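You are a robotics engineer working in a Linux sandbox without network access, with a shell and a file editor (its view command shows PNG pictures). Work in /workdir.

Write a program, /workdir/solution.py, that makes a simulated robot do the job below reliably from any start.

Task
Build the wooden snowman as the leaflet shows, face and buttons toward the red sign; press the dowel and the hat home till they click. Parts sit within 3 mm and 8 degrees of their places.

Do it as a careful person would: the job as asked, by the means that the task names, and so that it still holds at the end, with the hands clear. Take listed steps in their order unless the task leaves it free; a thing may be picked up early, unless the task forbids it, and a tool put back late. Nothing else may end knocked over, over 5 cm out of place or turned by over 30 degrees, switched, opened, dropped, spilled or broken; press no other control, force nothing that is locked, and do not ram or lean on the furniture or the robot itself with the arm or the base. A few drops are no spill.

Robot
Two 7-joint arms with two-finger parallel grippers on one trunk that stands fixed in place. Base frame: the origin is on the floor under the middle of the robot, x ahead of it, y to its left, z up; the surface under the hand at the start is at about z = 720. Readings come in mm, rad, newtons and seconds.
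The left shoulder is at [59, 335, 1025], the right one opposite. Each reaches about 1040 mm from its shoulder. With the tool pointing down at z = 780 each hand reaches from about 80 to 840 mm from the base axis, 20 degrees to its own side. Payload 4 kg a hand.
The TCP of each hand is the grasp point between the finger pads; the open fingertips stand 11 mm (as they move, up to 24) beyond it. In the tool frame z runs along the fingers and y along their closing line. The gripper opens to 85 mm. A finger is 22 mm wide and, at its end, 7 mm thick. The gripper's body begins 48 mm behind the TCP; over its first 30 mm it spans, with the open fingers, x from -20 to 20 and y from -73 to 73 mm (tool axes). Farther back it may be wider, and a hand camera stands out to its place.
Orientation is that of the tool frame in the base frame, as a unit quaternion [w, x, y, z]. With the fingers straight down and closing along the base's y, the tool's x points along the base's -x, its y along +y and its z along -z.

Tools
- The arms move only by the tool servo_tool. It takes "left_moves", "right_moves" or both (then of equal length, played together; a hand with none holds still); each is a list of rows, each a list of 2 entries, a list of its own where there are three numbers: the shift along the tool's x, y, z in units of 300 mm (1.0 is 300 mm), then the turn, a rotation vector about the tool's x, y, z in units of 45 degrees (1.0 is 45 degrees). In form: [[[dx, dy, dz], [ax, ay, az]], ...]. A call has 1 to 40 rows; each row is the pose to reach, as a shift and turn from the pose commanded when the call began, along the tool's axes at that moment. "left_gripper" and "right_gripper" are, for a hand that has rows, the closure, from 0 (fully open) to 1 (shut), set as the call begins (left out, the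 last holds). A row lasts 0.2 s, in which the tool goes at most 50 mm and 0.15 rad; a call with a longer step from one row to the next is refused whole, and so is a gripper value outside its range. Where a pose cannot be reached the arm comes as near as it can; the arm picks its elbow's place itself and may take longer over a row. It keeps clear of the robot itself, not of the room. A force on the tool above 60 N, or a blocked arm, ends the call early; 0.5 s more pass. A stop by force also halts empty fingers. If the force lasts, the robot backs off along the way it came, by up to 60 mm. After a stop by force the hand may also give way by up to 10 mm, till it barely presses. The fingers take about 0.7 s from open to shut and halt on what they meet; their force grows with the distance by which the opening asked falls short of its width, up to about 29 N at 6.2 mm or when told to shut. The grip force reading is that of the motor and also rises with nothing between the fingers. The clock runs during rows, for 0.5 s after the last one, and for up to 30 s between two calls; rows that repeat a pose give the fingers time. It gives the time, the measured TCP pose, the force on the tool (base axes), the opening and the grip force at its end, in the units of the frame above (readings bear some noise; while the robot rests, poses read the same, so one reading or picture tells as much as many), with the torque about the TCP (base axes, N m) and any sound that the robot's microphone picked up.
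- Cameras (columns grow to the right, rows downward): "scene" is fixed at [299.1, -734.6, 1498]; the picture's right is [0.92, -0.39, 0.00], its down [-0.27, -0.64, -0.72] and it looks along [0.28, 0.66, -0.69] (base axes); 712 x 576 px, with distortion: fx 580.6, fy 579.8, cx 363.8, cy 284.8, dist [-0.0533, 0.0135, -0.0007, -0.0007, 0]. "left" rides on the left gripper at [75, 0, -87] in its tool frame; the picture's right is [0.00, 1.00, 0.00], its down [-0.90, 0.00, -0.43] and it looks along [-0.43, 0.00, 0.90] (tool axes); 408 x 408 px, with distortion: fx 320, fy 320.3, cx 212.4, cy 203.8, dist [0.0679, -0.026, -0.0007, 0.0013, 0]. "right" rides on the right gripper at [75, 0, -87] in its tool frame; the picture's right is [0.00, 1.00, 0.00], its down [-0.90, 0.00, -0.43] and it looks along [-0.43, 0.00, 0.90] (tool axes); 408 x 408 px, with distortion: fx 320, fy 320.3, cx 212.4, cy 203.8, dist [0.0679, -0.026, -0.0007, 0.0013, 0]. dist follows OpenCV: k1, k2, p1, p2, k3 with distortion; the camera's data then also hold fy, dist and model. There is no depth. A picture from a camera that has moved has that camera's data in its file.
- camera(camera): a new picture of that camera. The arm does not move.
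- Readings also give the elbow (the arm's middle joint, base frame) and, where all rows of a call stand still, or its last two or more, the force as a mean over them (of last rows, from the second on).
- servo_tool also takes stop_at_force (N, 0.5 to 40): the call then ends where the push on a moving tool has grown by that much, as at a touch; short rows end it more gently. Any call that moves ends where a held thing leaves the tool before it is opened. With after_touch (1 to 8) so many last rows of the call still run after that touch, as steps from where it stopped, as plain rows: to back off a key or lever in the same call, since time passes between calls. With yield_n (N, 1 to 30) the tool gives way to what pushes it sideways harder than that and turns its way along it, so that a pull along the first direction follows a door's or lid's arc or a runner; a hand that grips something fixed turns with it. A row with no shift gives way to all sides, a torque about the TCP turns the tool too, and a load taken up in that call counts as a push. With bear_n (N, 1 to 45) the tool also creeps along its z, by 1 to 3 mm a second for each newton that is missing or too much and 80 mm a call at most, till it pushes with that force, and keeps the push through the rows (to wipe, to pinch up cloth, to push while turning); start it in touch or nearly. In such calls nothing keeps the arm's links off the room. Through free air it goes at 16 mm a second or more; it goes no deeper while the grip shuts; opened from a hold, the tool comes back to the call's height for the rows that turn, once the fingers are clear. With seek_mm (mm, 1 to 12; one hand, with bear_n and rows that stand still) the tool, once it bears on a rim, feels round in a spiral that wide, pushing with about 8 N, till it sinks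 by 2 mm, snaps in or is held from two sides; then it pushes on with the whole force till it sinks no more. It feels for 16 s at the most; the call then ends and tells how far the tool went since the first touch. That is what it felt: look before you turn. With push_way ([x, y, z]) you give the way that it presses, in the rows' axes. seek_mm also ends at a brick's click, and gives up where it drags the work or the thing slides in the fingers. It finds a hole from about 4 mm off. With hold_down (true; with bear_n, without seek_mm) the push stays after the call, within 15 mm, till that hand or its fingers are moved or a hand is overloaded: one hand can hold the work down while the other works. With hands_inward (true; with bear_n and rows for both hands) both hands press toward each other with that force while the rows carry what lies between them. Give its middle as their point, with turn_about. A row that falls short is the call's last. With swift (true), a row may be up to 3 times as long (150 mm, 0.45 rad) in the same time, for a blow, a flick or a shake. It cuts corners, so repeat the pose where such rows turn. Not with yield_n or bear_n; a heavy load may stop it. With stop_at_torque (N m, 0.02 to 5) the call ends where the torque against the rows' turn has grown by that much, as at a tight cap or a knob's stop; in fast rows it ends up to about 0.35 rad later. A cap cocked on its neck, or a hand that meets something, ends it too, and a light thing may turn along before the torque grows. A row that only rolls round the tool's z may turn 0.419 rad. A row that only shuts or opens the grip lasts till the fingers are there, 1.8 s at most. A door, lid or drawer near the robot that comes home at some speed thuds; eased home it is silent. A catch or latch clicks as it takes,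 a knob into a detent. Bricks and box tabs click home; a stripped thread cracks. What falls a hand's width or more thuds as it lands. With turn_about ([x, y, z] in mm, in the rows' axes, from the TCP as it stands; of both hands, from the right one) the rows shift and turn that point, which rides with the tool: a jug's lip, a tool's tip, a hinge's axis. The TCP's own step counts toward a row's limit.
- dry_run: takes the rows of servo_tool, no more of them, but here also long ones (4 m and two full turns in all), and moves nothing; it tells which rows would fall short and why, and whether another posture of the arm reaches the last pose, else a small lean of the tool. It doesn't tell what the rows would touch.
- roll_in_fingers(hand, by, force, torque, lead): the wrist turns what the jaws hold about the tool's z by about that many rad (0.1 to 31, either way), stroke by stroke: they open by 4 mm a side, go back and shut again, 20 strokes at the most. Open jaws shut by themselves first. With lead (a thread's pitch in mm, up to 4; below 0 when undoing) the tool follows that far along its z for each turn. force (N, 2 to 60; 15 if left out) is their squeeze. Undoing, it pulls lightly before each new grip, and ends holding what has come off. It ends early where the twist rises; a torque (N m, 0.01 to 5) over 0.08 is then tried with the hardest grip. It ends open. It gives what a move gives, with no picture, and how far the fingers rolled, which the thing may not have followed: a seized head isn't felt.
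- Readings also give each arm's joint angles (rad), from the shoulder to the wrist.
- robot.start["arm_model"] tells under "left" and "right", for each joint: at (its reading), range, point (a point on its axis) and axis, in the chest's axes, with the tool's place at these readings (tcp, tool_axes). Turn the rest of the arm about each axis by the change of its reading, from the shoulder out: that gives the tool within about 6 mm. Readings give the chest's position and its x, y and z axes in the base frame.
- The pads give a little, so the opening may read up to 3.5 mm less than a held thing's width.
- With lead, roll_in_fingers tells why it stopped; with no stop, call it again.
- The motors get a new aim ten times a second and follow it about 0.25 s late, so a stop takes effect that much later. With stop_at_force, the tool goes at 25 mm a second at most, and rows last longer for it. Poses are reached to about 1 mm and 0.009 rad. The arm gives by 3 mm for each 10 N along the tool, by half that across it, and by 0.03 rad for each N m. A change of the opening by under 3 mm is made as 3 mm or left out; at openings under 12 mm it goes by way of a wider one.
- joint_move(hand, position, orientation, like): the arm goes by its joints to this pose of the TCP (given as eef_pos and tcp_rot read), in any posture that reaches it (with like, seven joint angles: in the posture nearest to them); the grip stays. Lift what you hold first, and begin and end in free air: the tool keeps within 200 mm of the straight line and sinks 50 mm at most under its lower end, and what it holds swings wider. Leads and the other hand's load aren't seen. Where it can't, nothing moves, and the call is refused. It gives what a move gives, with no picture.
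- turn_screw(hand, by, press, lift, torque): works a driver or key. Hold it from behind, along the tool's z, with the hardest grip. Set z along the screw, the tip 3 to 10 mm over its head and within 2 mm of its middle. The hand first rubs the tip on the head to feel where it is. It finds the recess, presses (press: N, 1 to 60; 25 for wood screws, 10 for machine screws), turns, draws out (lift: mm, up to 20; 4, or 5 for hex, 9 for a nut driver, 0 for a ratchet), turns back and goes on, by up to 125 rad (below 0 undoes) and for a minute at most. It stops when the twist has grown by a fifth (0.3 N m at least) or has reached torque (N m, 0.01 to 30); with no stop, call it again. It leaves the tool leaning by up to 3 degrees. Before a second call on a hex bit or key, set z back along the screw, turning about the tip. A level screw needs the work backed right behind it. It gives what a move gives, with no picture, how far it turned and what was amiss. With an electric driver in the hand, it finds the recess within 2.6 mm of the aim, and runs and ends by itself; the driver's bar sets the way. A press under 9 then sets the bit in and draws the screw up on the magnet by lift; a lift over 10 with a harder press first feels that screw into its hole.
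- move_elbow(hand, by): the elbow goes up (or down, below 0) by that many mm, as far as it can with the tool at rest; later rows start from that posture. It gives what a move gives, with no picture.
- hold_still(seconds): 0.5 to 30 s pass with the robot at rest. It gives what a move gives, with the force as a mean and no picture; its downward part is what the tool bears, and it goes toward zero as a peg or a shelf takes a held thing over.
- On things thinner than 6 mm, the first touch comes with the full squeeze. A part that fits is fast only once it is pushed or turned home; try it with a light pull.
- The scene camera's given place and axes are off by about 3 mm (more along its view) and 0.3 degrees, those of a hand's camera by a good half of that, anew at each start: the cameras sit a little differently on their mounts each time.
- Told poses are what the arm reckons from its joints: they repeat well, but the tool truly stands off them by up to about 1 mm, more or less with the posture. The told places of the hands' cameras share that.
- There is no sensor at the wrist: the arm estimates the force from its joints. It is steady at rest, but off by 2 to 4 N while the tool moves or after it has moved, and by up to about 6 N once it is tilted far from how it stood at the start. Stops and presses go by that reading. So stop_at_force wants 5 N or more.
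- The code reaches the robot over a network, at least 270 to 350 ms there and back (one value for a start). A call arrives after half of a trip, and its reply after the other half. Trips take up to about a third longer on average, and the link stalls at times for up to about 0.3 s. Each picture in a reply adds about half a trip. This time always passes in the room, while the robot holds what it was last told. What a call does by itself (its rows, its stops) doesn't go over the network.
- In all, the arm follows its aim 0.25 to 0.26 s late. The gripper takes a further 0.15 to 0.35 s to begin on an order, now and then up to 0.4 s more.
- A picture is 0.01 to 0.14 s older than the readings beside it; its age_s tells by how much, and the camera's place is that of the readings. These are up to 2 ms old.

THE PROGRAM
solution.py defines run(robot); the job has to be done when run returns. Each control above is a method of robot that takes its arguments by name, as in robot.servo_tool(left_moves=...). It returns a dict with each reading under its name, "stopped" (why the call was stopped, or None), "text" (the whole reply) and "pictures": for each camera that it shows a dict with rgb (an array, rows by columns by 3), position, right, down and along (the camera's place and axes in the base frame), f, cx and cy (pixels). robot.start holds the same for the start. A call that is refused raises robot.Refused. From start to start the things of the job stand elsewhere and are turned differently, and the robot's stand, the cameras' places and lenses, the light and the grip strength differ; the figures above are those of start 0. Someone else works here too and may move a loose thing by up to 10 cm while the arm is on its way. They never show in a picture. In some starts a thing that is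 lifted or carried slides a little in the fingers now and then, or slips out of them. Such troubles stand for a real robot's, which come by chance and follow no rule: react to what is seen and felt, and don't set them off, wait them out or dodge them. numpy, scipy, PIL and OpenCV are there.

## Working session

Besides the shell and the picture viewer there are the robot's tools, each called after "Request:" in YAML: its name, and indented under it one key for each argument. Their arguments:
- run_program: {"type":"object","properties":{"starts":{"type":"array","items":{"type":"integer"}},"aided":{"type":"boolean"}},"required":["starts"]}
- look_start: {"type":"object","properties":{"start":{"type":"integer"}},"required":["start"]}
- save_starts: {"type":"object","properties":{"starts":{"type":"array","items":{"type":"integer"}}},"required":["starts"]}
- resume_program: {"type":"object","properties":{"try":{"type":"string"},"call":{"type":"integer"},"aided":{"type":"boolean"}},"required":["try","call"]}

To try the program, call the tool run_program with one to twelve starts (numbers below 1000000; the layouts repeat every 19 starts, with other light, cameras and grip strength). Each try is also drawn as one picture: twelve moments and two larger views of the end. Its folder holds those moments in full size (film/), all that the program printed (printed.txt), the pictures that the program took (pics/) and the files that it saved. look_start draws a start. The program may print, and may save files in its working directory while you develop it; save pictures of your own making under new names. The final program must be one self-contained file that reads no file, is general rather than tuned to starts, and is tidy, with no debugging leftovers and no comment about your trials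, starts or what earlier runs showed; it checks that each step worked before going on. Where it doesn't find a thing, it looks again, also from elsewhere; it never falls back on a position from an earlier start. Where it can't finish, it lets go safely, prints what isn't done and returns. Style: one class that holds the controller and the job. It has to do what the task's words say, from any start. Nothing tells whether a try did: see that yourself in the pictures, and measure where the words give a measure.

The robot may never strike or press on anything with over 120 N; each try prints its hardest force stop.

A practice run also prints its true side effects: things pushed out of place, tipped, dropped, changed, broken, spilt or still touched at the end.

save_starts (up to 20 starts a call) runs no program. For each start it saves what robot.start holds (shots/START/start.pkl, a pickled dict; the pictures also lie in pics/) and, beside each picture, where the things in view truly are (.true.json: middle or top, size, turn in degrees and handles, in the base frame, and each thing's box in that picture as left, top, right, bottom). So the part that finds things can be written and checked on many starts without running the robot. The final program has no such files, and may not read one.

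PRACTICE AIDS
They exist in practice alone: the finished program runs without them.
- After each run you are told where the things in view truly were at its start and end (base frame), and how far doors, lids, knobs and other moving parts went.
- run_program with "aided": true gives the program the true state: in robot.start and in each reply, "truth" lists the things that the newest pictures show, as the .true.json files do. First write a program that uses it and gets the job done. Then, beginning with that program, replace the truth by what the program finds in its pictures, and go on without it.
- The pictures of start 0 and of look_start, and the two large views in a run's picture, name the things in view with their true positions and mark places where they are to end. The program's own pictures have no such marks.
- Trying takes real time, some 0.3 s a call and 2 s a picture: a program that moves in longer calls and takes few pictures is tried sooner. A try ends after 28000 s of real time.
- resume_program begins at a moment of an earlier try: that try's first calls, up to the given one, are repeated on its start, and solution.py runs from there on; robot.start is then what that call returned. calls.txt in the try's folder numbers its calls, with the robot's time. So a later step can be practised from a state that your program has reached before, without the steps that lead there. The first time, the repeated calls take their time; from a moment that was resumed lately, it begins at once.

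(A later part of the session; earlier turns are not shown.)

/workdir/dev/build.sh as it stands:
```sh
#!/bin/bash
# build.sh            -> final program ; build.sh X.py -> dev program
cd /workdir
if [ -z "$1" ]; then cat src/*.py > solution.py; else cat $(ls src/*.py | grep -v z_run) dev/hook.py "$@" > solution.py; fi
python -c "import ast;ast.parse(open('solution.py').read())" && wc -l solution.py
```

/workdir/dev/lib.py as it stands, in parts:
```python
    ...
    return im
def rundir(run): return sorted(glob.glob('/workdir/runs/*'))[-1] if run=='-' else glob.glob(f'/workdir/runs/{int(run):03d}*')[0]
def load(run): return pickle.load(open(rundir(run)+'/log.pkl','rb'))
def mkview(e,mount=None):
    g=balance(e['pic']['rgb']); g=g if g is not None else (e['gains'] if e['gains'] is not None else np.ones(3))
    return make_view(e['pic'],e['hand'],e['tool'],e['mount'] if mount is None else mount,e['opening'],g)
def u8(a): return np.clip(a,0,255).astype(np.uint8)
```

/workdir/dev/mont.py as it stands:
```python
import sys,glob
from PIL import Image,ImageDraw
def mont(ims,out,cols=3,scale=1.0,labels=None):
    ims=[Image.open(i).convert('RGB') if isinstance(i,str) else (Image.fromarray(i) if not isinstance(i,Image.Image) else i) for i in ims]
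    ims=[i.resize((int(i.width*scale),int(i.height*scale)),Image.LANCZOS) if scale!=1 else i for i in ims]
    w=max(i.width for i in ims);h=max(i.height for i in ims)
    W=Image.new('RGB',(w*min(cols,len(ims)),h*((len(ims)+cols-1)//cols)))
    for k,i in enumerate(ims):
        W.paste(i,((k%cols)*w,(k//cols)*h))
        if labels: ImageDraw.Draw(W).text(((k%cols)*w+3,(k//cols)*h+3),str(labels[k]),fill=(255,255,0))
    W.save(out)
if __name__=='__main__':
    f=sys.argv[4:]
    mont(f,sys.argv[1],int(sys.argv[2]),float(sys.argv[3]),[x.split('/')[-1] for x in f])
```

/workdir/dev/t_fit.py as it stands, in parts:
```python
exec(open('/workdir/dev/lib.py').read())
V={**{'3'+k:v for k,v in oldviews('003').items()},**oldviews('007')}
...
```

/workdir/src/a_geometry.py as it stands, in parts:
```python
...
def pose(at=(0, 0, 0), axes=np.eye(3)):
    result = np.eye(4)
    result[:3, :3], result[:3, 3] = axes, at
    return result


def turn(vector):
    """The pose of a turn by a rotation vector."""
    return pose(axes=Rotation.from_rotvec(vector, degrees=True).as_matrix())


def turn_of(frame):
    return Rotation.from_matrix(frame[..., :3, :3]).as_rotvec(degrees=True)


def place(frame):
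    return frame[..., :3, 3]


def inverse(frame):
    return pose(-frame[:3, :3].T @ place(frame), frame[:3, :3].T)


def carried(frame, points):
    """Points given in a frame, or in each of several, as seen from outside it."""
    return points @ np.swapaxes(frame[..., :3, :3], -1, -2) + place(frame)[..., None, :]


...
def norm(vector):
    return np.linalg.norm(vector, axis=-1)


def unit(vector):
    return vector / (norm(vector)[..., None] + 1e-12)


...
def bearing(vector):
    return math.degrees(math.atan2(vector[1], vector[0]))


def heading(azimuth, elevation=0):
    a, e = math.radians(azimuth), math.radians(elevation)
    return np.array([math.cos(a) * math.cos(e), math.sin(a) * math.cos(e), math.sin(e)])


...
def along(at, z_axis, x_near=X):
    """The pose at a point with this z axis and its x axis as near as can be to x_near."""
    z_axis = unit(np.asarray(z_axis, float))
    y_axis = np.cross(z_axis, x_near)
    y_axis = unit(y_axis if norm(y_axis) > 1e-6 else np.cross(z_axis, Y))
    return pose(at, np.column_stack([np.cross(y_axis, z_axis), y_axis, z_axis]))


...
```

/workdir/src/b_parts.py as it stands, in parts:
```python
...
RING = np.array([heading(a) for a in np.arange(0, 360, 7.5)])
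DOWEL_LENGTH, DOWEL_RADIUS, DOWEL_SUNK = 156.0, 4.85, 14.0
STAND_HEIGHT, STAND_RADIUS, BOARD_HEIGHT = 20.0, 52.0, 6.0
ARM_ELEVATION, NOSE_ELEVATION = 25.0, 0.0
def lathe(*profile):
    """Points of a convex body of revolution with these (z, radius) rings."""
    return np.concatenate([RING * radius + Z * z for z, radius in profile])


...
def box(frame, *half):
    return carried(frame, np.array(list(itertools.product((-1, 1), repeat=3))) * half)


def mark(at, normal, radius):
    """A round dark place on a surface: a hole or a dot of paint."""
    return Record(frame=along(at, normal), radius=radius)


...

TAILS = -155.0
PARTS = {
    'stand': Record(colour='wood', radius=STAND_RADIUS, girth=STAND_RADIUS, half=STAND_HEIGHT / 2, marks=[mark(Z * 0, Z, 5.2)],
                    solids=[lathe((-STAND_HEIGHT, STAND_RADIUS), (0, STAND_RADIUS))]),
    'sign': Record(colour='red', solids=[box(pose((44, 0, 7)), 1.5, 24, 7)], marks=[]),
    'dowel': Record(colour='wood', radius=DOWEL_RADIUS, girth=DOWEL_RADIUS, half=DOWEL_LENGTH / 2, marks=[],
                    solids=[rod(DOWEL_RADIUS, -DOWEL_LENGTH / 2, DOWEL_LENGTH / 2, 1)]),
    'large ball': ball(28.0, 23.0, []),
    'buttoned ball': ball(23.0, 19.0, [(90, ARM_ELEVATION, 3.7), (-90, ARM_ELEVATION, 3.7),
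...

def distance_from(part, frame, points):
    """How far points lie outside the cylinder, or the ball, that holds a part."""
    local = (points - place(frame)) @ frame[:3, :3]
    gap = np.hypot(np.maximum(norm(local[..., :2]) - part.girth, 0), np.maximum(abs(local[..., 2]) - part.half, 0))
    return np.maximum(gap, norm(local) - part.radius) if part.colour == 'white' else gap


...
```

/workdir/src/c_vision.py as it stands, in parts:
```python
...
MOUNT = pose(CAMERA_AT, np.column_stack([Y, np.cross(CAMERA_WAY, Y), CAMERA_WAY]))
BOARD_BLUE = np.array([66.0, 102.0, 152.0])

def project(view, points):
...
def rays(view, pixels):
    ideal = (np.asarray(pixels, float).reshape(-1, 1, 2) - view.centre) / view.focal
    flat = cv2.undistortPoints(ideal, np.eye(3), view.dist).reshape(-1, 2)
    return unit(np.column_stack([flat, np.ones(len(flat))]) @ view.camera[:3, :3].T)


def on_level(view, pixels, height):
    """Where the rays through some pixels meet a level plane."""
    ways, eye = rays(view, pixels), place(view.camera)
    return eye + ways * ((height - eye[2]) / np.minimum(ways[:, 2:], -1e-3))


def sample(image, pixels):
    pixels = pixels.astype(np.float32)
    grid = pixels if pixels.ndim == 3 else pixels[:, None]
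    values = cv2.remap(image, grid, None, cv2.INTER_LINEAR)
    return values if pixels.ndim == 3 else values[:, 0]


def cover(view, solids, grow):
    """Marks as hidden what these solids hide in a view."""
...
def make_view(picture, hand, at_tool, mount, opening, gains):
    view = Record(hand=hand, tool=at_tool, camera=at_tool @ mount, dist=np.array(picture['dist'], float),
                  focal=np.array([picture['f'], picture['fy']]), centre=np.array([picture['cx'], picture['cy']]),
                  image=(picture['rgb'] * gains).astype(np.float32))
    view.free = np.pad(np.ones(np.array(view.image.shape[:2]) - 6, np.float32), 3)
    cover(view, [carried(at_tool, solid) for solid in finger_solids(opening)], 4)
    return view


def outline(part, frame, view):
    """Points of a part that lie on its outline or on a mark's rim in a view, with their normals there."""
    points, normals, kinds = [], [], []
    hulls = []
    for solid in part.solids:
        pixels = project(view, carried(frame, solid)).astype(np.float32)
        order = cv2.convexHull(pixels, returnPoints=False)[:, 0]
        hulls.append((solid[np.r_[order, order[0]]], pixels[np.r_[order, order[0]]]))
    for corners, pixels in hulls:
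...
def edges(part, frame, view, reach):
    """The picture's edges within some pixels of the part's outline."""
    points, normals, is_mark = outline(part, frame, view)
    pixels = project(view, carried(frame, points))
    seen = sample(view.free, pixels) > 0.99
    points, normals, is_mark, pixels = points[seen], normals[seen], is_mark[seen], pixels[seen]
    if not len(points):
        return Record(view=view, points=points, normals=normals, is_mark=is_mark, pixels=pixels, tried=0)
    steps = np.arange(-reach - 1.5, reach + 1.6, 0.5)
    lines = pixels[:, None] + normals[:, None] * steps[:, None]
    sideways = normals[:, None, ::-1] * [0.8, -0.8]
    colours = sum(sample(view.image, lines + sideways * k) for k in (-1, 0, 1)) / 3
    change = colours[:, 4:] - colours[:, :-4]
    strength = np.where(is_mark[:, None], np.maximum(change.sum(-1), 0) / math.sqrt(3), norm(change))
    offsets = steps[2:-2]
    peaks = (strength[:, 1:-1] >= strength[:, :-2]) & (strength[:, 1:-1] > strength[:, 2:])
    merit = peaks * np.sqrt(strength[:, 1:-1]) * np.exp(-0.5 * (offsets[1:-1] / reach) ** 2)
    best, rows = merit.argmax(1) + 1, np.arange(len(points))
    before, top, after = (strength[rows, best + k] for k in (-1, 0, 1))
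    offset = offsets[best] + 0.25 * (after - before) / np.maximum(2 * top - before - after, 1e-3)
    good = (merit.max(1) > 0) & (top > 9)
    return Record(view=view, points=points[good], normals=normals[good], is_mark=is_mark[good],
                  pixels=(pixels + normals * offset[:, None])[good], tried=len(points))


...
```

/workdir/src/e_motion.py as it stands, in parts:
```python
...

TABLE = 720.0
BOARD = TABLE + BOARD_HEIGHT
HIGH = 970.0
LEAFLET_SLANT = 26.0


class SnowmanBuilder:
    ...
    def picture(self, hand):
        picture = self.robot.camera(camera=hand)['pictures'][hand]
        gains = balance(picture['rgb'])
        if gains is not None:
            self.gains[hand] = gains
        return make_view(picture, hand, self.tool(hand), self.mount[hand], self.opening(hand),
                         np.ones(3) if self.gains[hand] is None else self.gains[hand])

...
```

View /workdir/v/a.png

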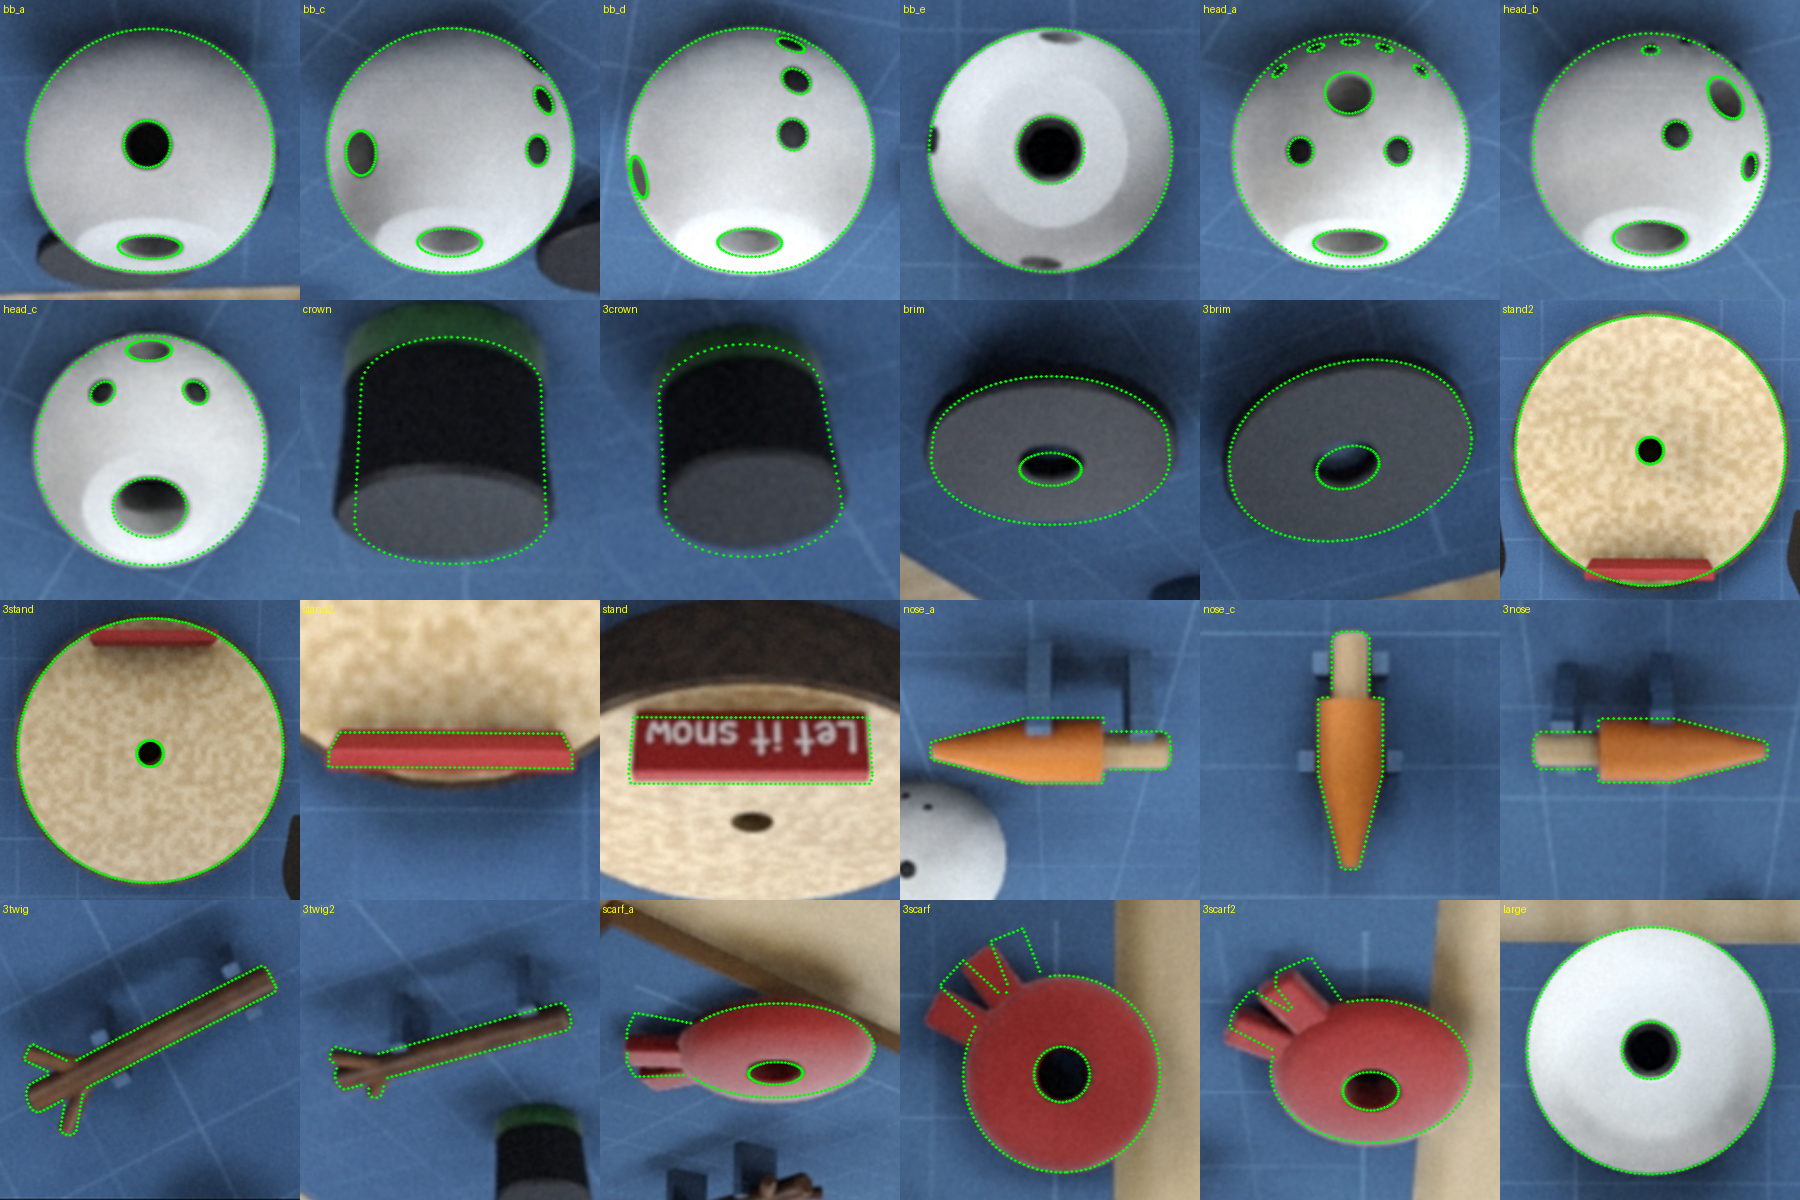

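```bash
cd /workdir && python - <<'EOF'
s=open('dev/lib.py').read()
a=s.index('def rundir'); b=s.index('def load')
s=s[:a]+'''def rundir(run):
    run=str(run)
    if '/' in run: return run
    r,_,st=run.partition(':')
    if r=='-': r=sorted(glob.glob('/workdir/runs/*'))[-1].split('/')[-1][:3]
    return sorted(glob.glob(f'/workdir/runs/{int(r):03d}_start{st or "*"}'))[0]
'''+s[b:]
open('dev/lib.py','w').write(s)
EOF
python - <<'EOF'
exec(open('/workdir/dev/lib.py').read())
ims=[];lab=[]
for r in ('9:3','9:5','9:8','9:11','9:15'):
    for e in load(r):
        if e['tag']=='survey': ims.append(u8(mkview(e).image)); lab.append(f"{r} {e['hand']} {e['gains'].round(2) if e['gains'] is not None else None}")
mont([ims[i] for i in np.arange(20).reshape(5,4)[:,[0,3,1,2]].T.ravel()],'/workdir/v/a.png',5,0.85,[lab[i] for i in np.arange(20).reshape(5,4)[:,[0,3,1,2]].T.ravel()])
EOF
```

```text
(no output)
```

View /workdir/v/a.png

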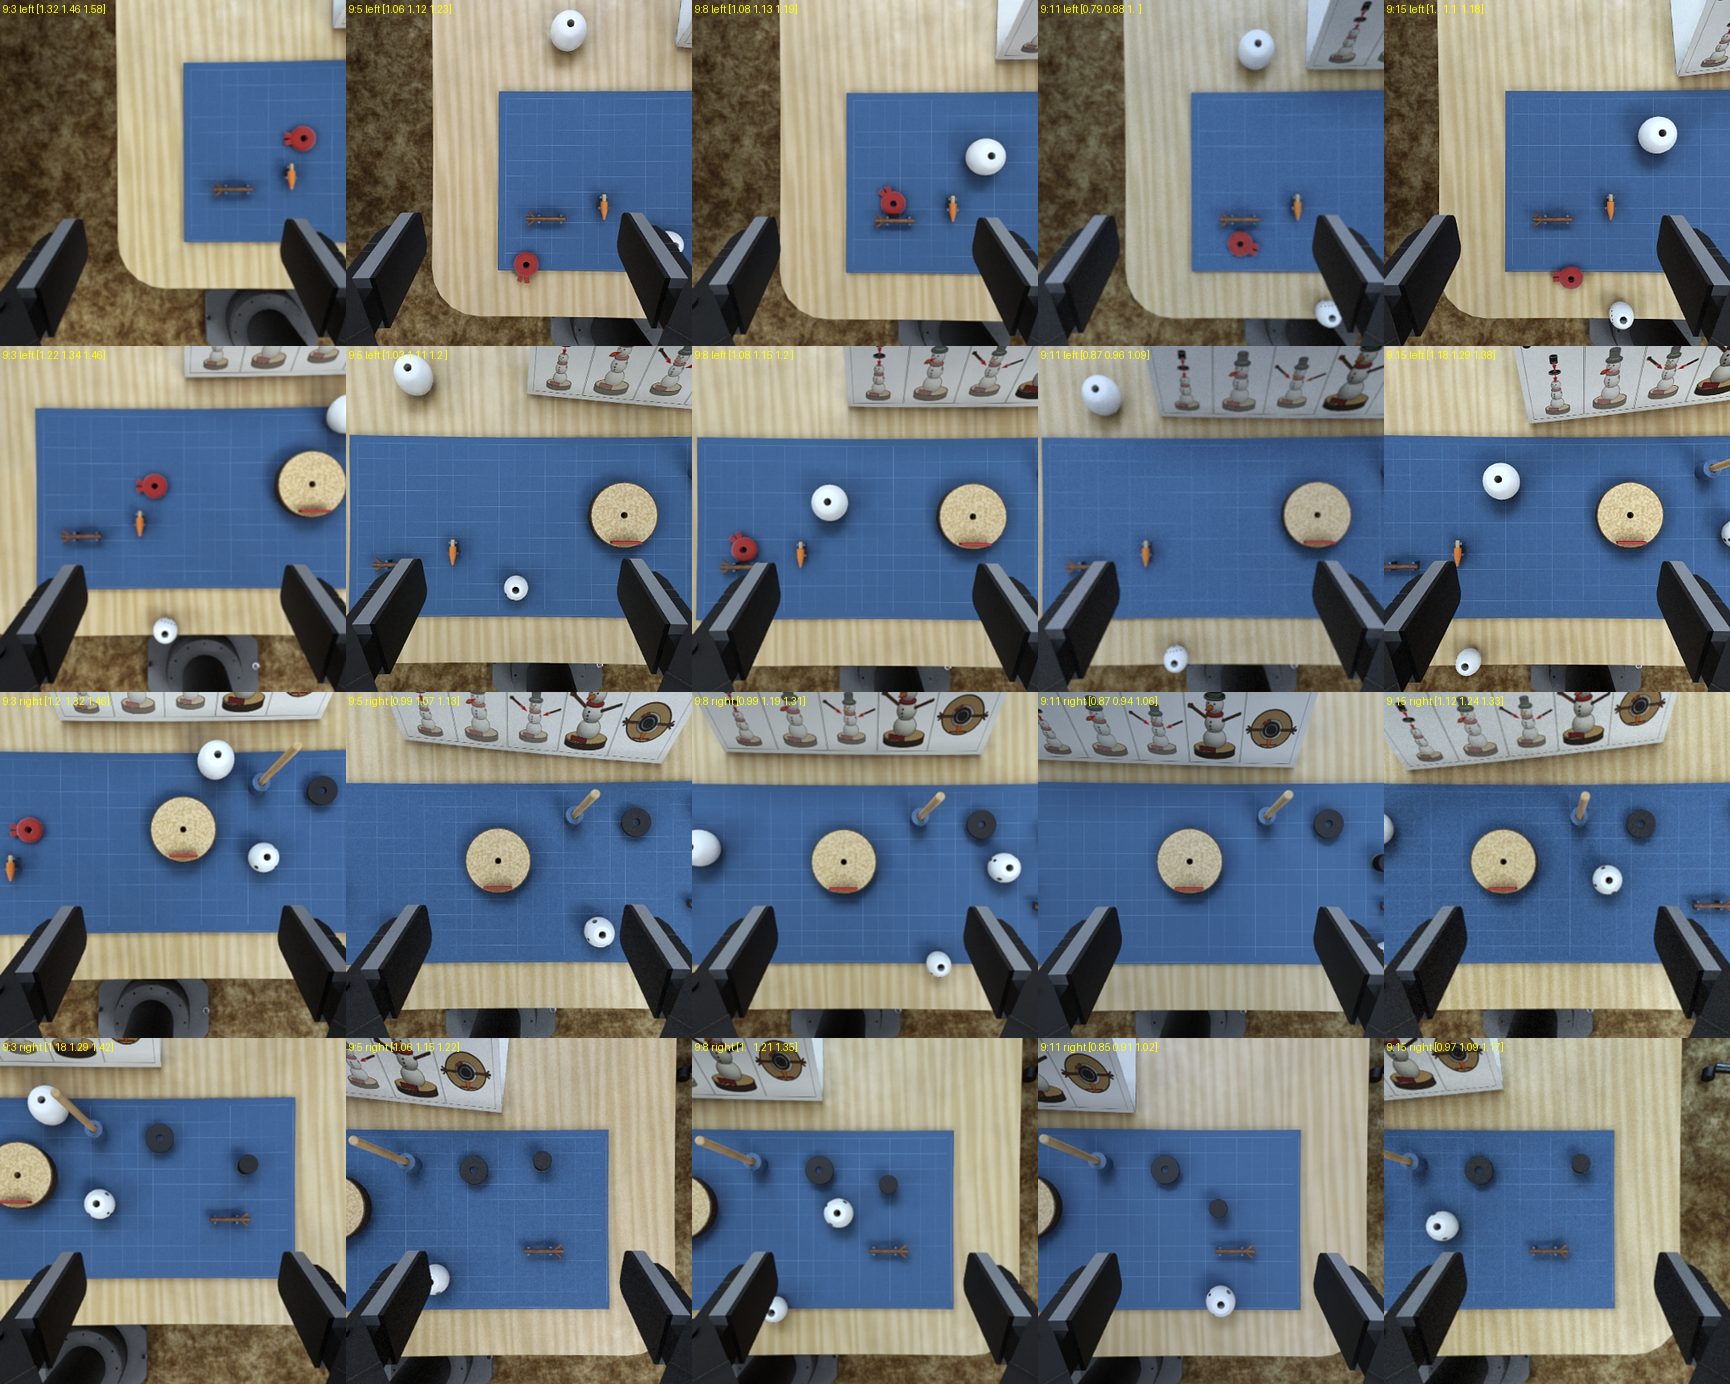

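```bash
cd /workdir && cat >> dev/lib.py <<'EOF'
NAMES={'large ball':'large ball','buttoned ball':'buttoned ball','felt scarf':'scarf','snowman head':'head','hat brim':'brim','carrot nose':'nose','long dowel':'dowel','hat crown':'crown','log stand':'stand'}
def truth_poses(truth):
    out={}
    for t in truth:
        c=np.array(t['centre'],float); n=NAMES.get(t['name'])
        if t['name']=='twig arm': n='left twig' if t['yaw']>0 else 'right twig'
        if n is None: continue
        T=pose(c)@turn(Z*(t['yaw']-90))
        if t['tilt']>170: T=T@turn(X*180)
        if n in('nose','left twig','right twig'): T=along(c,heading(t['yaw']),Z)
        if n=='stand': T[2,3]+=3; out['sign']=T
        if n=='brim': T[2,3]+=.5
        if n=='scarf': T=T@pose((4.5,2.5,0))
        out[n]=T
    return out
RUNS=['8:0']+[f'9:{k}' for k in (2,3,5,7,8,9,11,12,15,16,17)]
def alltruth(L):
    o={}
    for e in L: o={**truth_poses(e['truth']),**o}
    return o
EOF
cat > dev/t_col.py <<'EOF'
exec(open('/workdir/dev/lib.py').read())
D={}
for r in RUNS:
    L=load(r); W=alltruth(L)
    for e in L:
        v=mkview(e); im=cv2.GaussianBlur(v.image,(0,0),0.7); allm=np.zeros((408,408),np.uint8)
        for n,T in W.items():
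            m=np.zeros((408,408),np.uint8)
            if ((place(T)-place(v.camera))@v.camera[:3,2])<90: continue
            for s in PARTS[n].solids[:1]: cv2.fillConvexPoly(m,cv2.convexHull(project(v,carried(T,s)).round().astype(np.int32)),1)
            allm|=m
            if e['tag']!='survey': continue
            m=cv2.erode(m,np.ones((3,3),np.uint8))*(v.free>0)
            D.setdefault(n.replace('left ','').replace('right ',''),{}).setdefault(r,[]).append(im[m>0])
        if e['tag']=='survey':
            st=place(W['stand']); uv=np.mgrid[:408,:408][::-1].reshape(2,-1).T; P=on_level(v,uv,723)-st
            ok=(cv2.dilate(allm,np.ones((7,7),np.uint8))==0).ravel()&(v.free>0).ravel()
            D.setdefault('board',{}).setdefault(r,[]).append(im.reshape(-1,3)[ok&(abs(P[:,0]+20)<140)&(abs(P[:,1])<430)])
            D.setdefault('table',{}).setdefault(r,[]).append(im.reshape(-1,3)[ok&(((abs(P[:,0]+195)<18)&(abs(P[:,1])<430))|((abs(abs(P[:,1])-480)<25)&(abs(P[:,0])<150)))])
for n,d in D.items():
    med=np.array([np.median(np.concatenate(x),0) for x in d.values() if len(np.concatenate(x))]); a=np.concatenate([np.concatenate(x) for x in d.values()]); s=a.sum(1)+30
    f=lambda z:np.percentile(z,[2,15,50,85,98]).round(2)
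    print(f'{n:14s}',np.median(med,0).round(),'V',f(a.mean(1)).round(),'(r-b)',f((a[:,0]-a[:,2])/s),'(r-g)',f((a[:,0]-a[:,1])/s),'(g-b)',f((a[:,1]-a[:,2])/s))
    if n in('large ball','table','dowel'): print('     ',med.round().astype(int).tolist())
EOF
python dev/t_col.py
```

```text
large ball     [199. 215. 231.] V [ 70. 157. 210. 241. 256.] (r-b) [-0.09 -0.06 -0.05 -0.03  0.02] (r-g) [-0.04 -0.03 -0.02 -0.02  0.  ] (g-b) [-0.05 -0.03 -0.02 -0.01  0.02]
      [[192, 209, 228], [208, 222, 237], [210, 223, 233], [200, 210, 218], [171, 189, 211], [209, 225, 237], [193, 209, 222], [175, 191, 210], [206, 225, 242], [215, 231, 243], [195, 211, 230], [199, 218, 233]]
buttoned ball  [195. 213. 231.] V [ 53. 160. 214. 237. 254.] (r-b) [-0.11 -0.07 -0.05 -0.04 -0.02] (r-g) [-0.05 -0.03 -0.03 -0.02 -0.01] (g-b) [-0.06 -0.04 -0.02 -0.02 -0.01]
scarf          [145.  56.  59.] V [ 23.  75.  87.  94. 108.] (r-b) [-0.04  0.18  0.28  0.34  0.37] (r-g) [0.05 0.21 0.29 0.34 0.37] (g-b) [-0.1  -0.03 -0.01 -0.    0.  ]
head           [192. 209. 223.] V [ 48. 143. 205. 230. 247.] (r-b) [-0.1  -0.07 -0.05 -0.04  0.02] (r-g) [-0.04 -0.03 -0.03 -0.02  0.  ] (g-b) [-0.06 -0.04 -0.03 -0.02  0.02]
brim           [49. 55. 65.] V [43. 52. 56. 62. 69.] (r-b) [-0.2  -0.13 -0.08 -0.06 -0.05] (r-g) [-0.08 -0.05 -0.03 -0.02 -0.02] (g-b) [-0.12 -0.08 -0.05 -0.04 -0.03]
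nose           [175. 119.  70.] V [ 62.  93. 121. 133. 139.] (r-b) [-0.08  0.13  0.27  0.32  0.35] (r-g) [-0.01  0.09  0.15  0.18  0.2 ] (g-b) [-0.08  0.03  0.12  0.14  0.15]
twig           [95. 79. 76.] V [ 54.  70.  82.  91. 100.] (r-b) [-0.17 -0.03  0.06  0.11  0.14] (r-g) [-0.06  0.01  0.05  0.07  0.08] (g-b) [-0.11 -0.04  0.01  0.04  0.05]
dowel          [127. 116.  95.] V [ 75.  95. 112. 136. 175.] (r-b) [-0.21 -0.04  0.09  0.13  0.16] (r-g) [-0.09 -0.01  0.03  0.05  0.06] (g-b) [-0.12 -0.03  0.05  0.08  0.09]
      [[127, 116, 102], [139, 121, 102], [146, 125, 97], [132, 116, 95], [89, 94, 93], [125, 110, 93], [128, 117, 95], [111, 101, 90], [116, 105, 92], [114, 106, 98], [136, 122, 102], [126, 116, 95]]
crown          [48. 54. 64.] V [19. 50. 55. 58. 73.] (r-b) [-0.21 -0.14 -0.08 -0.06 -0.05] (r-g) [-0.1  -0.06 -0.03 -0.02 -0.02] (g-b) [-0.12 -0.08 -0.05 -0.04 -0.03]
sign           [139.  81.  73.] V [ 55.  74.  97. 109. 124.] (r-b) [-0.09  0.11  0.18  0.25  0.28] (r-g) [-0.    0.07  0.14  0.22  0.26] (g-b) [-0.1   0.01  0.03  0.05  0.07]
stand          [191. 180. 151.] V [ 30. 121. 173. 186. 198.] (r-b) [-0.02  0.05  0.07  0.09  0.22] (r-g) [-0.    0.01  0.02  0.03  0.19] (g-b) [-0.02  0.04  0.05  0.07  0.08]
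board          [ 64.  99. 148.] V [ 72.  96. 104. 108. 114.] (r-b) [-0.26 -0.25 -0.25 -0.24 -0.23] (r-g) [-0.11 -0.11 -0.1  -0.1  -0.09] (g-b) [-0.15 -0.15 -0.14 -0.14 -0.13]
table          [186. 179. 150.] V [146. 158. 171. 183. 194.] (r-b) [0.03 0.04 0.06 0.09 0.1 ] (r-g) [0.   0.01 0.01 0.02 0.03] (g-b) [0.03 0.04 0.05 0.07 0.08]
      [[180, 173, 152], [196, 185, 151], [200, 189, 153], [192, 180, 150], [164, 162, 146], [190, 180, 148], [185, 179, 151], [173, 169, 149], [186, 178, 145], [194, 185, 152], [179, 173, 151], [178, 175, 150]]
```

```bash
cd /workdir && python - <<'EOF'
s=open('src/c_vision.py').read()
s=s.replace("BOARD_BLUE = np.array([66.0, 102.0, 152.0])","BOARD_BLUE = np.array([71.0, 102.0, 141.5])")
s=s.replace("image=(picture['rgb'] * gains).astype(np.float32))","image=(picture['rgb'] * gains).astype(np.float32), maps={})")
s=s.replace("def outline(",'''def ramp(values, none, full):
    return np.clip((values - none) / (full - none), 0, 1)


def likeness(view, colour):
    """How much each pixel has a colour, from 0 to 1."""
    if not view.maps:
        r, g, b = np.moveaxis(cv2.GaussianBlur(view.image, (0, 0), 0.7), -1, 0)
        light = (r + g + b) / 3
        warm, rosy, sallow = np.array([r - b, r - g, g - b]) / (3 * light + 30)
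        plain = ramp(abs(warm), 0.08, 0.05)
        view.maps = {
            'light': light,
            'white': plain * ramp(light, 85, 125),
            'paper': plain * ramp(light, 60, 80),
            'dark': ramp(light, 90, 72) * ramp(abs(warm + 0.02), 0.13, 0.09),
            'red': ramp(rosy, 0.08, 0.16) * ramp(sallow, 0.085, 0.055),
            'orange': ramp(warm, 0.17, 0.25) * ramp(sallow, 0.05, 0.09),
            'brown': ramp(rosy, -0.01, 0.04) * ramp(rosy, 0.22, 0.17) * ramp(light, 130, 105),
            'wood': ramp(warm, 0.0, 0.08) * ramp(light, 60, 90) * ramp(rosy, 0.14, 0.1),
            'green': ramp(-rosy, 0.04, 0.1) * ramp(sallow, 0.0, 0.05),
            'blue': ramp(-warm, 0.1, 0.16)}
    return view.maps[colour]


def outline(''',1)
s=s.replace("""    best, rows = merit""","""    own = sample(likeness(view, part.colour), lines)
    merit *= 0.25 + np.where(is_mark[:, None], 0, np.maximum(own[:, :-6] - own[:, 6:], 0))
    best, rows = merit""")
s+='''

def window(image, corner, size):
    """A cut of an image that is zero beyond its border."""
    return cv2.warpAffine(image, np.float32([[1, 0, -corner[0]], [0, 1, -corner[1]]]), tuple(int(n) for n in size))


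def match(part, frame, view, reach, level=True):
    """Slides a part's silhouette by up to so many pixels to where its colour lies inside and not around it.

    Gives how well it fits there (None where too little of it shows) and the pose, shifted on its level or
    else across the line of sight."""
    eye = place(view.camera)
    solids = [carried(frame, solid) for solid in part.solids[:1 if part.colour == 'orange' else None]]
    if min(((solid - eye) @ view.camera[:3, 2]).min() for solid in solids) < 30:
        return None, frame
    pixels = [project(view, solid) for solid in solids]
    band = max(3, round(4 * view.focal[0] / norm(place(frame) - eye)))
    corner = np.floor(np.concatenate(pixels).min(0)) - band - 2
    size = (np.concatenate(pixels).max(0) - corner + band + 3).astype(int)
    inside = np.zeros(size[::-1], np.float32)
    for hull in pixels:
        cv2.fillConvexPoly(inside, cv2.convexHull(((hull - corner) * 16).astype(np.int32)), 1, shift=4)
    around = cv2.dilate(inside, cv2.getStructuringElement(cv2.MORPH_ELLIPSE, (2 * band + 1,) * 2)) - inside
    free = window(view.free, corner - reach, size + 2 * reach)
    colour = window(likeness(view, part.colour), corner - reach, size + 2 * reach) * free
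    seen = [cv2.matchTemplate(free, kernel, cv2.TM_CCORR) for kernel in (inside, around)]
    within, without = (cv2.matchTemplate(colour, kernel, cv2.TM_CCORR) / (area + 1)
                       for kernel, area in zip((inside, around), seen))
    shown = np.minimum(seen[0] / inside.sum(), seen[1] / around.sum() * 1.3)
    scores = (within - without) * ramp(shown, 0.1, 0.5)
    row, column = np.unravel_index(scores.argmax(), scores.shape)
    if shown[row, column] < 0.3:
        return None, frame
    pixel = project(view, place(frame)) + [column - reach, row - reach]
    at = on_level(view, pixel, place(frame)[2]) if level else eye + rays(view, pixel) * norm(place(frame) - eye)
    return float(scores[row, column]), pose(at[0], frame[:3, :3])


def patches(part, view, height, count=6):
    """The places on a level where a view shows a patch of a part's colour and breadth."""
    depth = (place(view.camera)[2] - height) / max(0.5, -view.camera[2, 2])
    breadth = max(3.0, 2 * part.radius * view.focal[0] / depth)
    colour = likeness(view, part.colour) * view.free
    stands_out = cv2.GaussianBlur(colour, (0, 0), breadth / 4) - 1.3 * cv2.GaussianBlur(colour, (0, 0), breadth * 0.8)
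    spacing = int(min(max(breadth, part.half * view.focal[0] / depth), 40)) | 1
    rows, columns = np.nonzero((stands_out >= cv2.dilate(stands_out, np.ones((spacing, spacing)))) & (stands_out > 0.04))
    order = np.argsort(-stands_out[rows, columns])[:count]
    return on_level(view, np.column_stack([columns, rows])[order], height) if len(order) else []


def agreement(part, frame, views):
    """How well some views agree that a part lies at this pose."""
    scores = [score for score, _ in (match(part, frame, view, 2) for view in views) if score is not None]
    return (sum(scores) + max(scores)) / (len(scores) + 1) if scores else 0.0


def sightings(part, attitudes, views):
    """Where a part may lie in one of its attitudes: (score, pose), the likeliest first."""
    found = []
    for view in views:
        for at in patches(part, view, np.mean([place(frame)[2] for frame in attitudes])):
            reach = int(0.7 * max(part.half, part.radius) * view.focal[0] / norm(at - place(view.camera)))
            pixel = project(view, at)
            tries = [match(part, pose(on_level(view, pixel, place(frame)[2])[0], frame[:3, :3]), view, reach)
                     for frame in attitudes]
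            score, frame = max(tries, key=lambda entry: entry[0] or 0)
            if (score or 0) > 0.3:
                frame = match(part, frame, view, 6)[1]
                found.append((agreement(part, frame, views), frame))
    kept = []
    for score, frame in sorted(found, key=lambda entry: -entry[0]):
        if all(norm((place(frame) - place(other))[:2]) > 20 for _, other in kept):
            kept.append((score, frame))
    return kept


def mark_scores(part, frames, views):
    """For each pose of a ball, how much of its holes and dots falls on dark places of the pictures."""
    scores = np.zeros(len(frames))
    for view in views:
        eye, light = place(view.camera), likeness(view, 'light')
        scale = view.focal[0] / norm(place(frames[0]) - eye)
        kernel = cv2.getStructuringElement(cv2.MORPH_ELLIPSE, (int(14 * scale) | 1,) * 2)
        dark = cv2.GaussianBlur(1 - light / (cv2.morphologyEx(light, cv2.MORPH_CLOSE, kernel) + 1), (0, 0), 0.4 * scale)
        evidence = (np.minimum(dark, 0.6) - 0.15) * view.free
        for spot in part.marks:
            points = carried(frames @ spot.frame, np.vstack([np.zeros(3), RING[::12] * 0.55 * spot.radius]))
            facing = ((frames[:, :3, :3] @ spot.frame[:3, 2]) * unit(eye - points[:, 0])).sum(-1)
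            scores += sample(evidence, project(view, points)).mean(-1) * ramp(facing, 0.12, 0.45) * min(spot.radius, 3.5)
    return scores


def leaflet_in(views):
    """The pose of the leaflet's sheet: at the middle of its foot, x into it, z up along it. None if unseen."""
    xs, ys = np.arange(500, 1000, 3.0), np.arange(-600, 600, 3.0)
    grid = np.stack(np.broadcast_arrays(xs, ys[:, None], TABLE), -1)
    paper = sum(sample(likeness(view, 'paper') * view.free, project(view, grid)) for view in views) > 0.6
    paper = cv2.morphologyEx(paper.astype(np.uint8), cv2.MORPH_OPEN, np.ones((5, 1)))
    count, labels, stats, _ = cv2.connectedComponentsWithStats(cv2.dilate(paper, np.ones((21, 1))))
    if count < 2 or stats[1:, cv2.CC_STAT_HEIGHT].max() < 80:
        return None
    sheet = (labels == 1 + stats[1:, cv2.CC_STAT_HEIGHT].argmax()) & (paper > 0)
    y, x = ys[sheet.any(1)], xs[sheet.argmax(1)][sheet.any(1)]
    slants = np.radians(np.arange(-20, 20.1, 0.5))
    depths = x - np.tan(slants)[:, None] * y
    votes = (abs(depths[:, :, None] - depths[:, None]) < 4).sum(-1)
    best, anchor = np.unravel_index(votes.argmax(), votes.shape)
    middle = np.mean(np.percentile(y[abs(depths[best] - depths[best, anchor]) < 6], [1, 99]))
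    foot = (depths[best, anchor] + math.tan(slants[best]) * middle - 4, middle, TABLE)
    return pose(foot) @ turn(Z * -math.degrees(slants[best])) @ turn(Y * LEAFLET_SLANT)
'''
open('src/c_vision.py','w').write(s)
s=open('src/e_motion.py').read()
s=s.replace("""TABLE = 720.0
BOARD = TABLE + BOARD_HEIGHT
HIGH = 970.0
LEAFLET_SLANT = 26.0
""","HIGH = 970.0\n")
open('src/e_motion.py','w').write(s)
s=open('src/b_parts.py').read()
s=s.replace("STAND_HEIGHT, STAND_RADIUS, BOARD_HEIGHT = 20.0, 52.0, 6.0","TABLE, BOARD, LEAFLET_SLANT = 720.0, 726.0, 26.0")
a=s.index("    'stand': Record"); b=s.index("    'dowel': Record")
s=s[:a]+"""    'stand': Record(colour='wood', radius=52.0, girth=52.0, half=10.0, marks=[mark(Z * 10, Z, 5.2)],
                    solids=[lathe((10, 50.5))]),
    'sign': Record(colour='red', radius=7.0, girth=24.0, half=7.0, solids=[box(pose(), 1.5, 24, 7)], marks=[]),
"""+s[b:]
s=s.replace("TAILS = -155.0","TAILS = -145.0\nSIGN_AT = pose((44, 0, 17))")
s+='''

def attitudes(name):
    """The ways in which a part may rest, each over the origin at the height of its middle."""
    part = PARTS[name]
    if name == 'scarf':
        return [pose(Z * (BOARD + part.half)) @ turn(Z * yaw) for yaw in range(0, 360, 15)]
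    standing = [pose(Z * (BOARD + part.half))]
    lying = [along(Z * (BOARD + part.radius), heading(yaw), Z) for yaw in range(0, 360, 10)]
    if name == 'dowel':
        return standing + [along(Z * (BOARD + part.radius), heading(yaw), Z) for yaw in range(0, 180, 4)]
    if name == 'crown':
        return standing + lying[:18:2]
    if name == 'brim':
        return [pose(Z * (BOARD + RAISED[name]))]
    return [pose(Z * (BOARD + RAISED[name]), frame[:3, :3]) for frame in lying] if name in RAISED else standing
'''
s=s.replace("\n\ndef distance_from","RAISED = {'brim': 11.5, 'nose': 16.0, 'left twig': 16.0, 'right twig': 16.0}\n\n\ndef distance_from",1)
open('src/b_parts.py','w').write(s)
s=open('dev/lib.py').read()
s=s.replace("T[2,3]+=3; out['sign']=T","T[2,3]-=7; out['sign']=T@SIGN_AT")
open('dev/lib.py','w').write(s)
EOF
cat > dev/t_det.py <<'EOF'
exec(open('/workdir/dev/lib.py').read())
for r in RUNS:
    L=load(r); W=alltruth(L); V=[mkview(e) for e in L if e['tag']=='survey']; t0=time.time()
    lf=leaflet_in(V); tr=[t for e in L for t in e['truth'] if 'leaflet' in t['name']][0]
    o=f"{r:5s} leaf {place(lf)[:2].round()-tr['centre'][:2]} {bearing(lf[:3,0])-90-tr['yaw']:.0f} "
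    for v in V: cover(v,[box(lf@pose((0,0,100)),1,215,100)],2)
    for n in PARTS:
        if n in('sign','right twig'): continue
        S=sightings(PARTS[n],attitudes(n),V); T=[W[n]]+([W['right twig']] if 'twig' in n else [])
        good=[(s,F,t) for s,F in S for t in T if norm((place(F)-place(t))[:2])<12]; bad=[s for s,F in S if all(norm((place(F)-place(t))[:2])>=12 for t in T)]
        o+=f"| {n[:5]} "+' '.join(f"{s:.2f}/{norm((place(F)-place(t))[:2]):.0f}"+(f"/{norm(turn_of(F@inverse(t))):.0f}" if n in('scarf','nose','left twig') else '') for s,F,t in good)+(f" x{max(bad):.2f}" if bad else '')+' '
    print(o,round(time.time()-t0,1))
EOF
python dev/t_det.py
```

```text
8:0   leaf [-148.   70.] 6 | stand 0.86/3 x0.39 | dowel 0.47/11 x0.56 | large 0.94/2 x0.63 | butto 0.91/2 x0.68 | scarf 0.85/2/1 | head 0.90/1 x0.49 | brim 0.87/1 x0.49 | crown 0.82/1 x0.57 | nose 0.63/3/0 x0.41 | left  0.81/1/0 0.75/1/0 x0.49  9.6
9:2   leaf [-135.  -25.] 3 | stand 0.86/3 x0.38 | dowel 0.73/4 x0.67 | large 0.86/4 x0.48 | butto 0.90/3 x0.62 | scarf 0.88/5/2 | head 0.85/4 x0.44 | brim 0.87/3 x0.39 | crown 0.83/3 x0.50 | nose 0.73/6/0 x0.60 | left  0.82/5/0 0.78/3/0 x0.41  9.6
9:3   leaf [-147.   62.] 0 | stand 0.80/3 x0.40 | dowel 0.53/11 x0.39 | large 0.94/0 x0.65 | butto 0.90/1 x0.74 | scarf 0.88/2/4 | head 0.88/1 x0.62 | brim 0.88/2 x0.47 | crown 0.86/3 x0.43 | nose 0.76/2/0 x0.47 | left  0.84/2/0 0.63/2/180 x0.42  9.6
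9:5   leaf [-147.   83.] 6 | stand 0.86/2 x0.37 | dowel 0.54/8 x0.58 | large 0.89/1 x0.61 | butto 0.85/4 x0.47 | scarf 0.88/4/0 | head 0.78/2 x0.61 | brim 0.87/1 x0.43 | crown 0.86/1 x0.55 | nose 0.72/4/0 x0.52 | left  0.78/2/0 0.68/2/180 x0.48  9.6
9:7   leaf [-137.  -10.] -4 | stand 0.84/3 x0.39 | dowel  x0.42 | large 0.92/5 x0.63 | butto 0.91/4 x0.58 | scarf 0.78/5/2 | head 0.78/4 x0.43 | brim 0.86/3 x0.53 | crown 0.86/6 x0.55 | nose 0.51/5/0 x0.35 | left  0.82/3/0 0.81/3/0 x0.44  9.8
9:8   leaf [-151.   17.] 1 | stand 0.82/2 x0.42 | dowel 0.61/4 x0.42 | large 0.93/2 x0.62 | butto 0.91/3 x0.60 | scarf 0.91/2/2 x0.18 | head 0.87/0 x0.48 | brim 0.89/2 x0.49 | crown 0.85/2 x0.53 | nose 0.73/3/0 x0.48 | left  0.85/3/0 0.39/5/160 x0.55  9.4
9:9   leaf [-138.  138.] 2 | stand 0.82/3 x0.37 | dowel 0.77/2 x0.48 | large 0.86/2 x0.62 | butto 0.89/3 x0.49 | scarf 0.86/3/3 | head 0.90/3 x0.46 | brim 0.89/3 x0.42 | crown 0.87/2 x0.49 | nose 0.70/5/0 x0.42 | left  0.68/2/180 0.66/3/180 x0.46  9.4
9:11  leaf [-129.  -37.] 2 | stand 0.86/2 x0.45 | dowel 0.51/8 x0.56 | large 0.59/2 x0.61 | butto 0.89/1 x0.75 | scarf 0.87/2/3 | head 0.90/3 x0.42 | brim 0.87/2 x0.50 | crown 0.75/1 x0.53 | nose 0.62/3/0 x0.40 | left  0.81/1/0 0.81/1/0 x0.55  9.2
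9:12  leaf [-143.   43.] -1 | stand 0.86/2 x0.40 | dowel 0.58/9 x0.40 | large 0.94/2 x0.64 | butto 0.91/2 x0.71 | scarf 0.85/2/5 | head 0.91/2 x0.57 | brim 0.90/1 x0.50 | crown 0.87/1 x0.55 | nose 0.63/2/0 x0.51 | left  0.84/1/0 0.69/2/0 x0.42  9.4
9:15  leaf [-143.  -53.] -6 | stand 0.82/2 x0.45 | dowel 0.58/4 x0.40 | large 0.92/2 x0.62 | butto 0.91/2 x0.60 | scarf 0.82/4/2 | head 0.88/4 x0.50 | brim 0.88/4 x0.42 | crown 0.85/2 x0.46 | nose 0.62/3/0 x0.46 | left  0.89/2/0 0.87/1/0 x0.60  9.1
9:16  leaf [-127.    5.] 2 | stand 0.87/1 x0.40 | dowel 0.76/2 x0.38 | large 0.87/2 x0.61 | butto 0.90/2 x0.71 | scarf 0.80/2/4 | head 0.89/1 x0.43 | brim 0.86/1 x0.37 | crown 0.82/2 x0.40 | nose 0.53/2/0 x0.51 | left  0.64/2/180 0.61/7/0 x0.36  9.3
9:17  leaf [-136.   20.] -2 | stand 0.85/1 x0.36 | dowel 0.59/7 x0.45 | large 0.93/2 x0.59 | butto 0.87/2 x0.66 | scarf 0.85/2/7 | head 0.88/1 x0.46 | brim 0.88/2 x0.54 | crown 0.88/4 x0.50 | nose 0.68/2/0 x0.52 | left  0.67/2/180 0.60/1/180 x0.55  9.4
```

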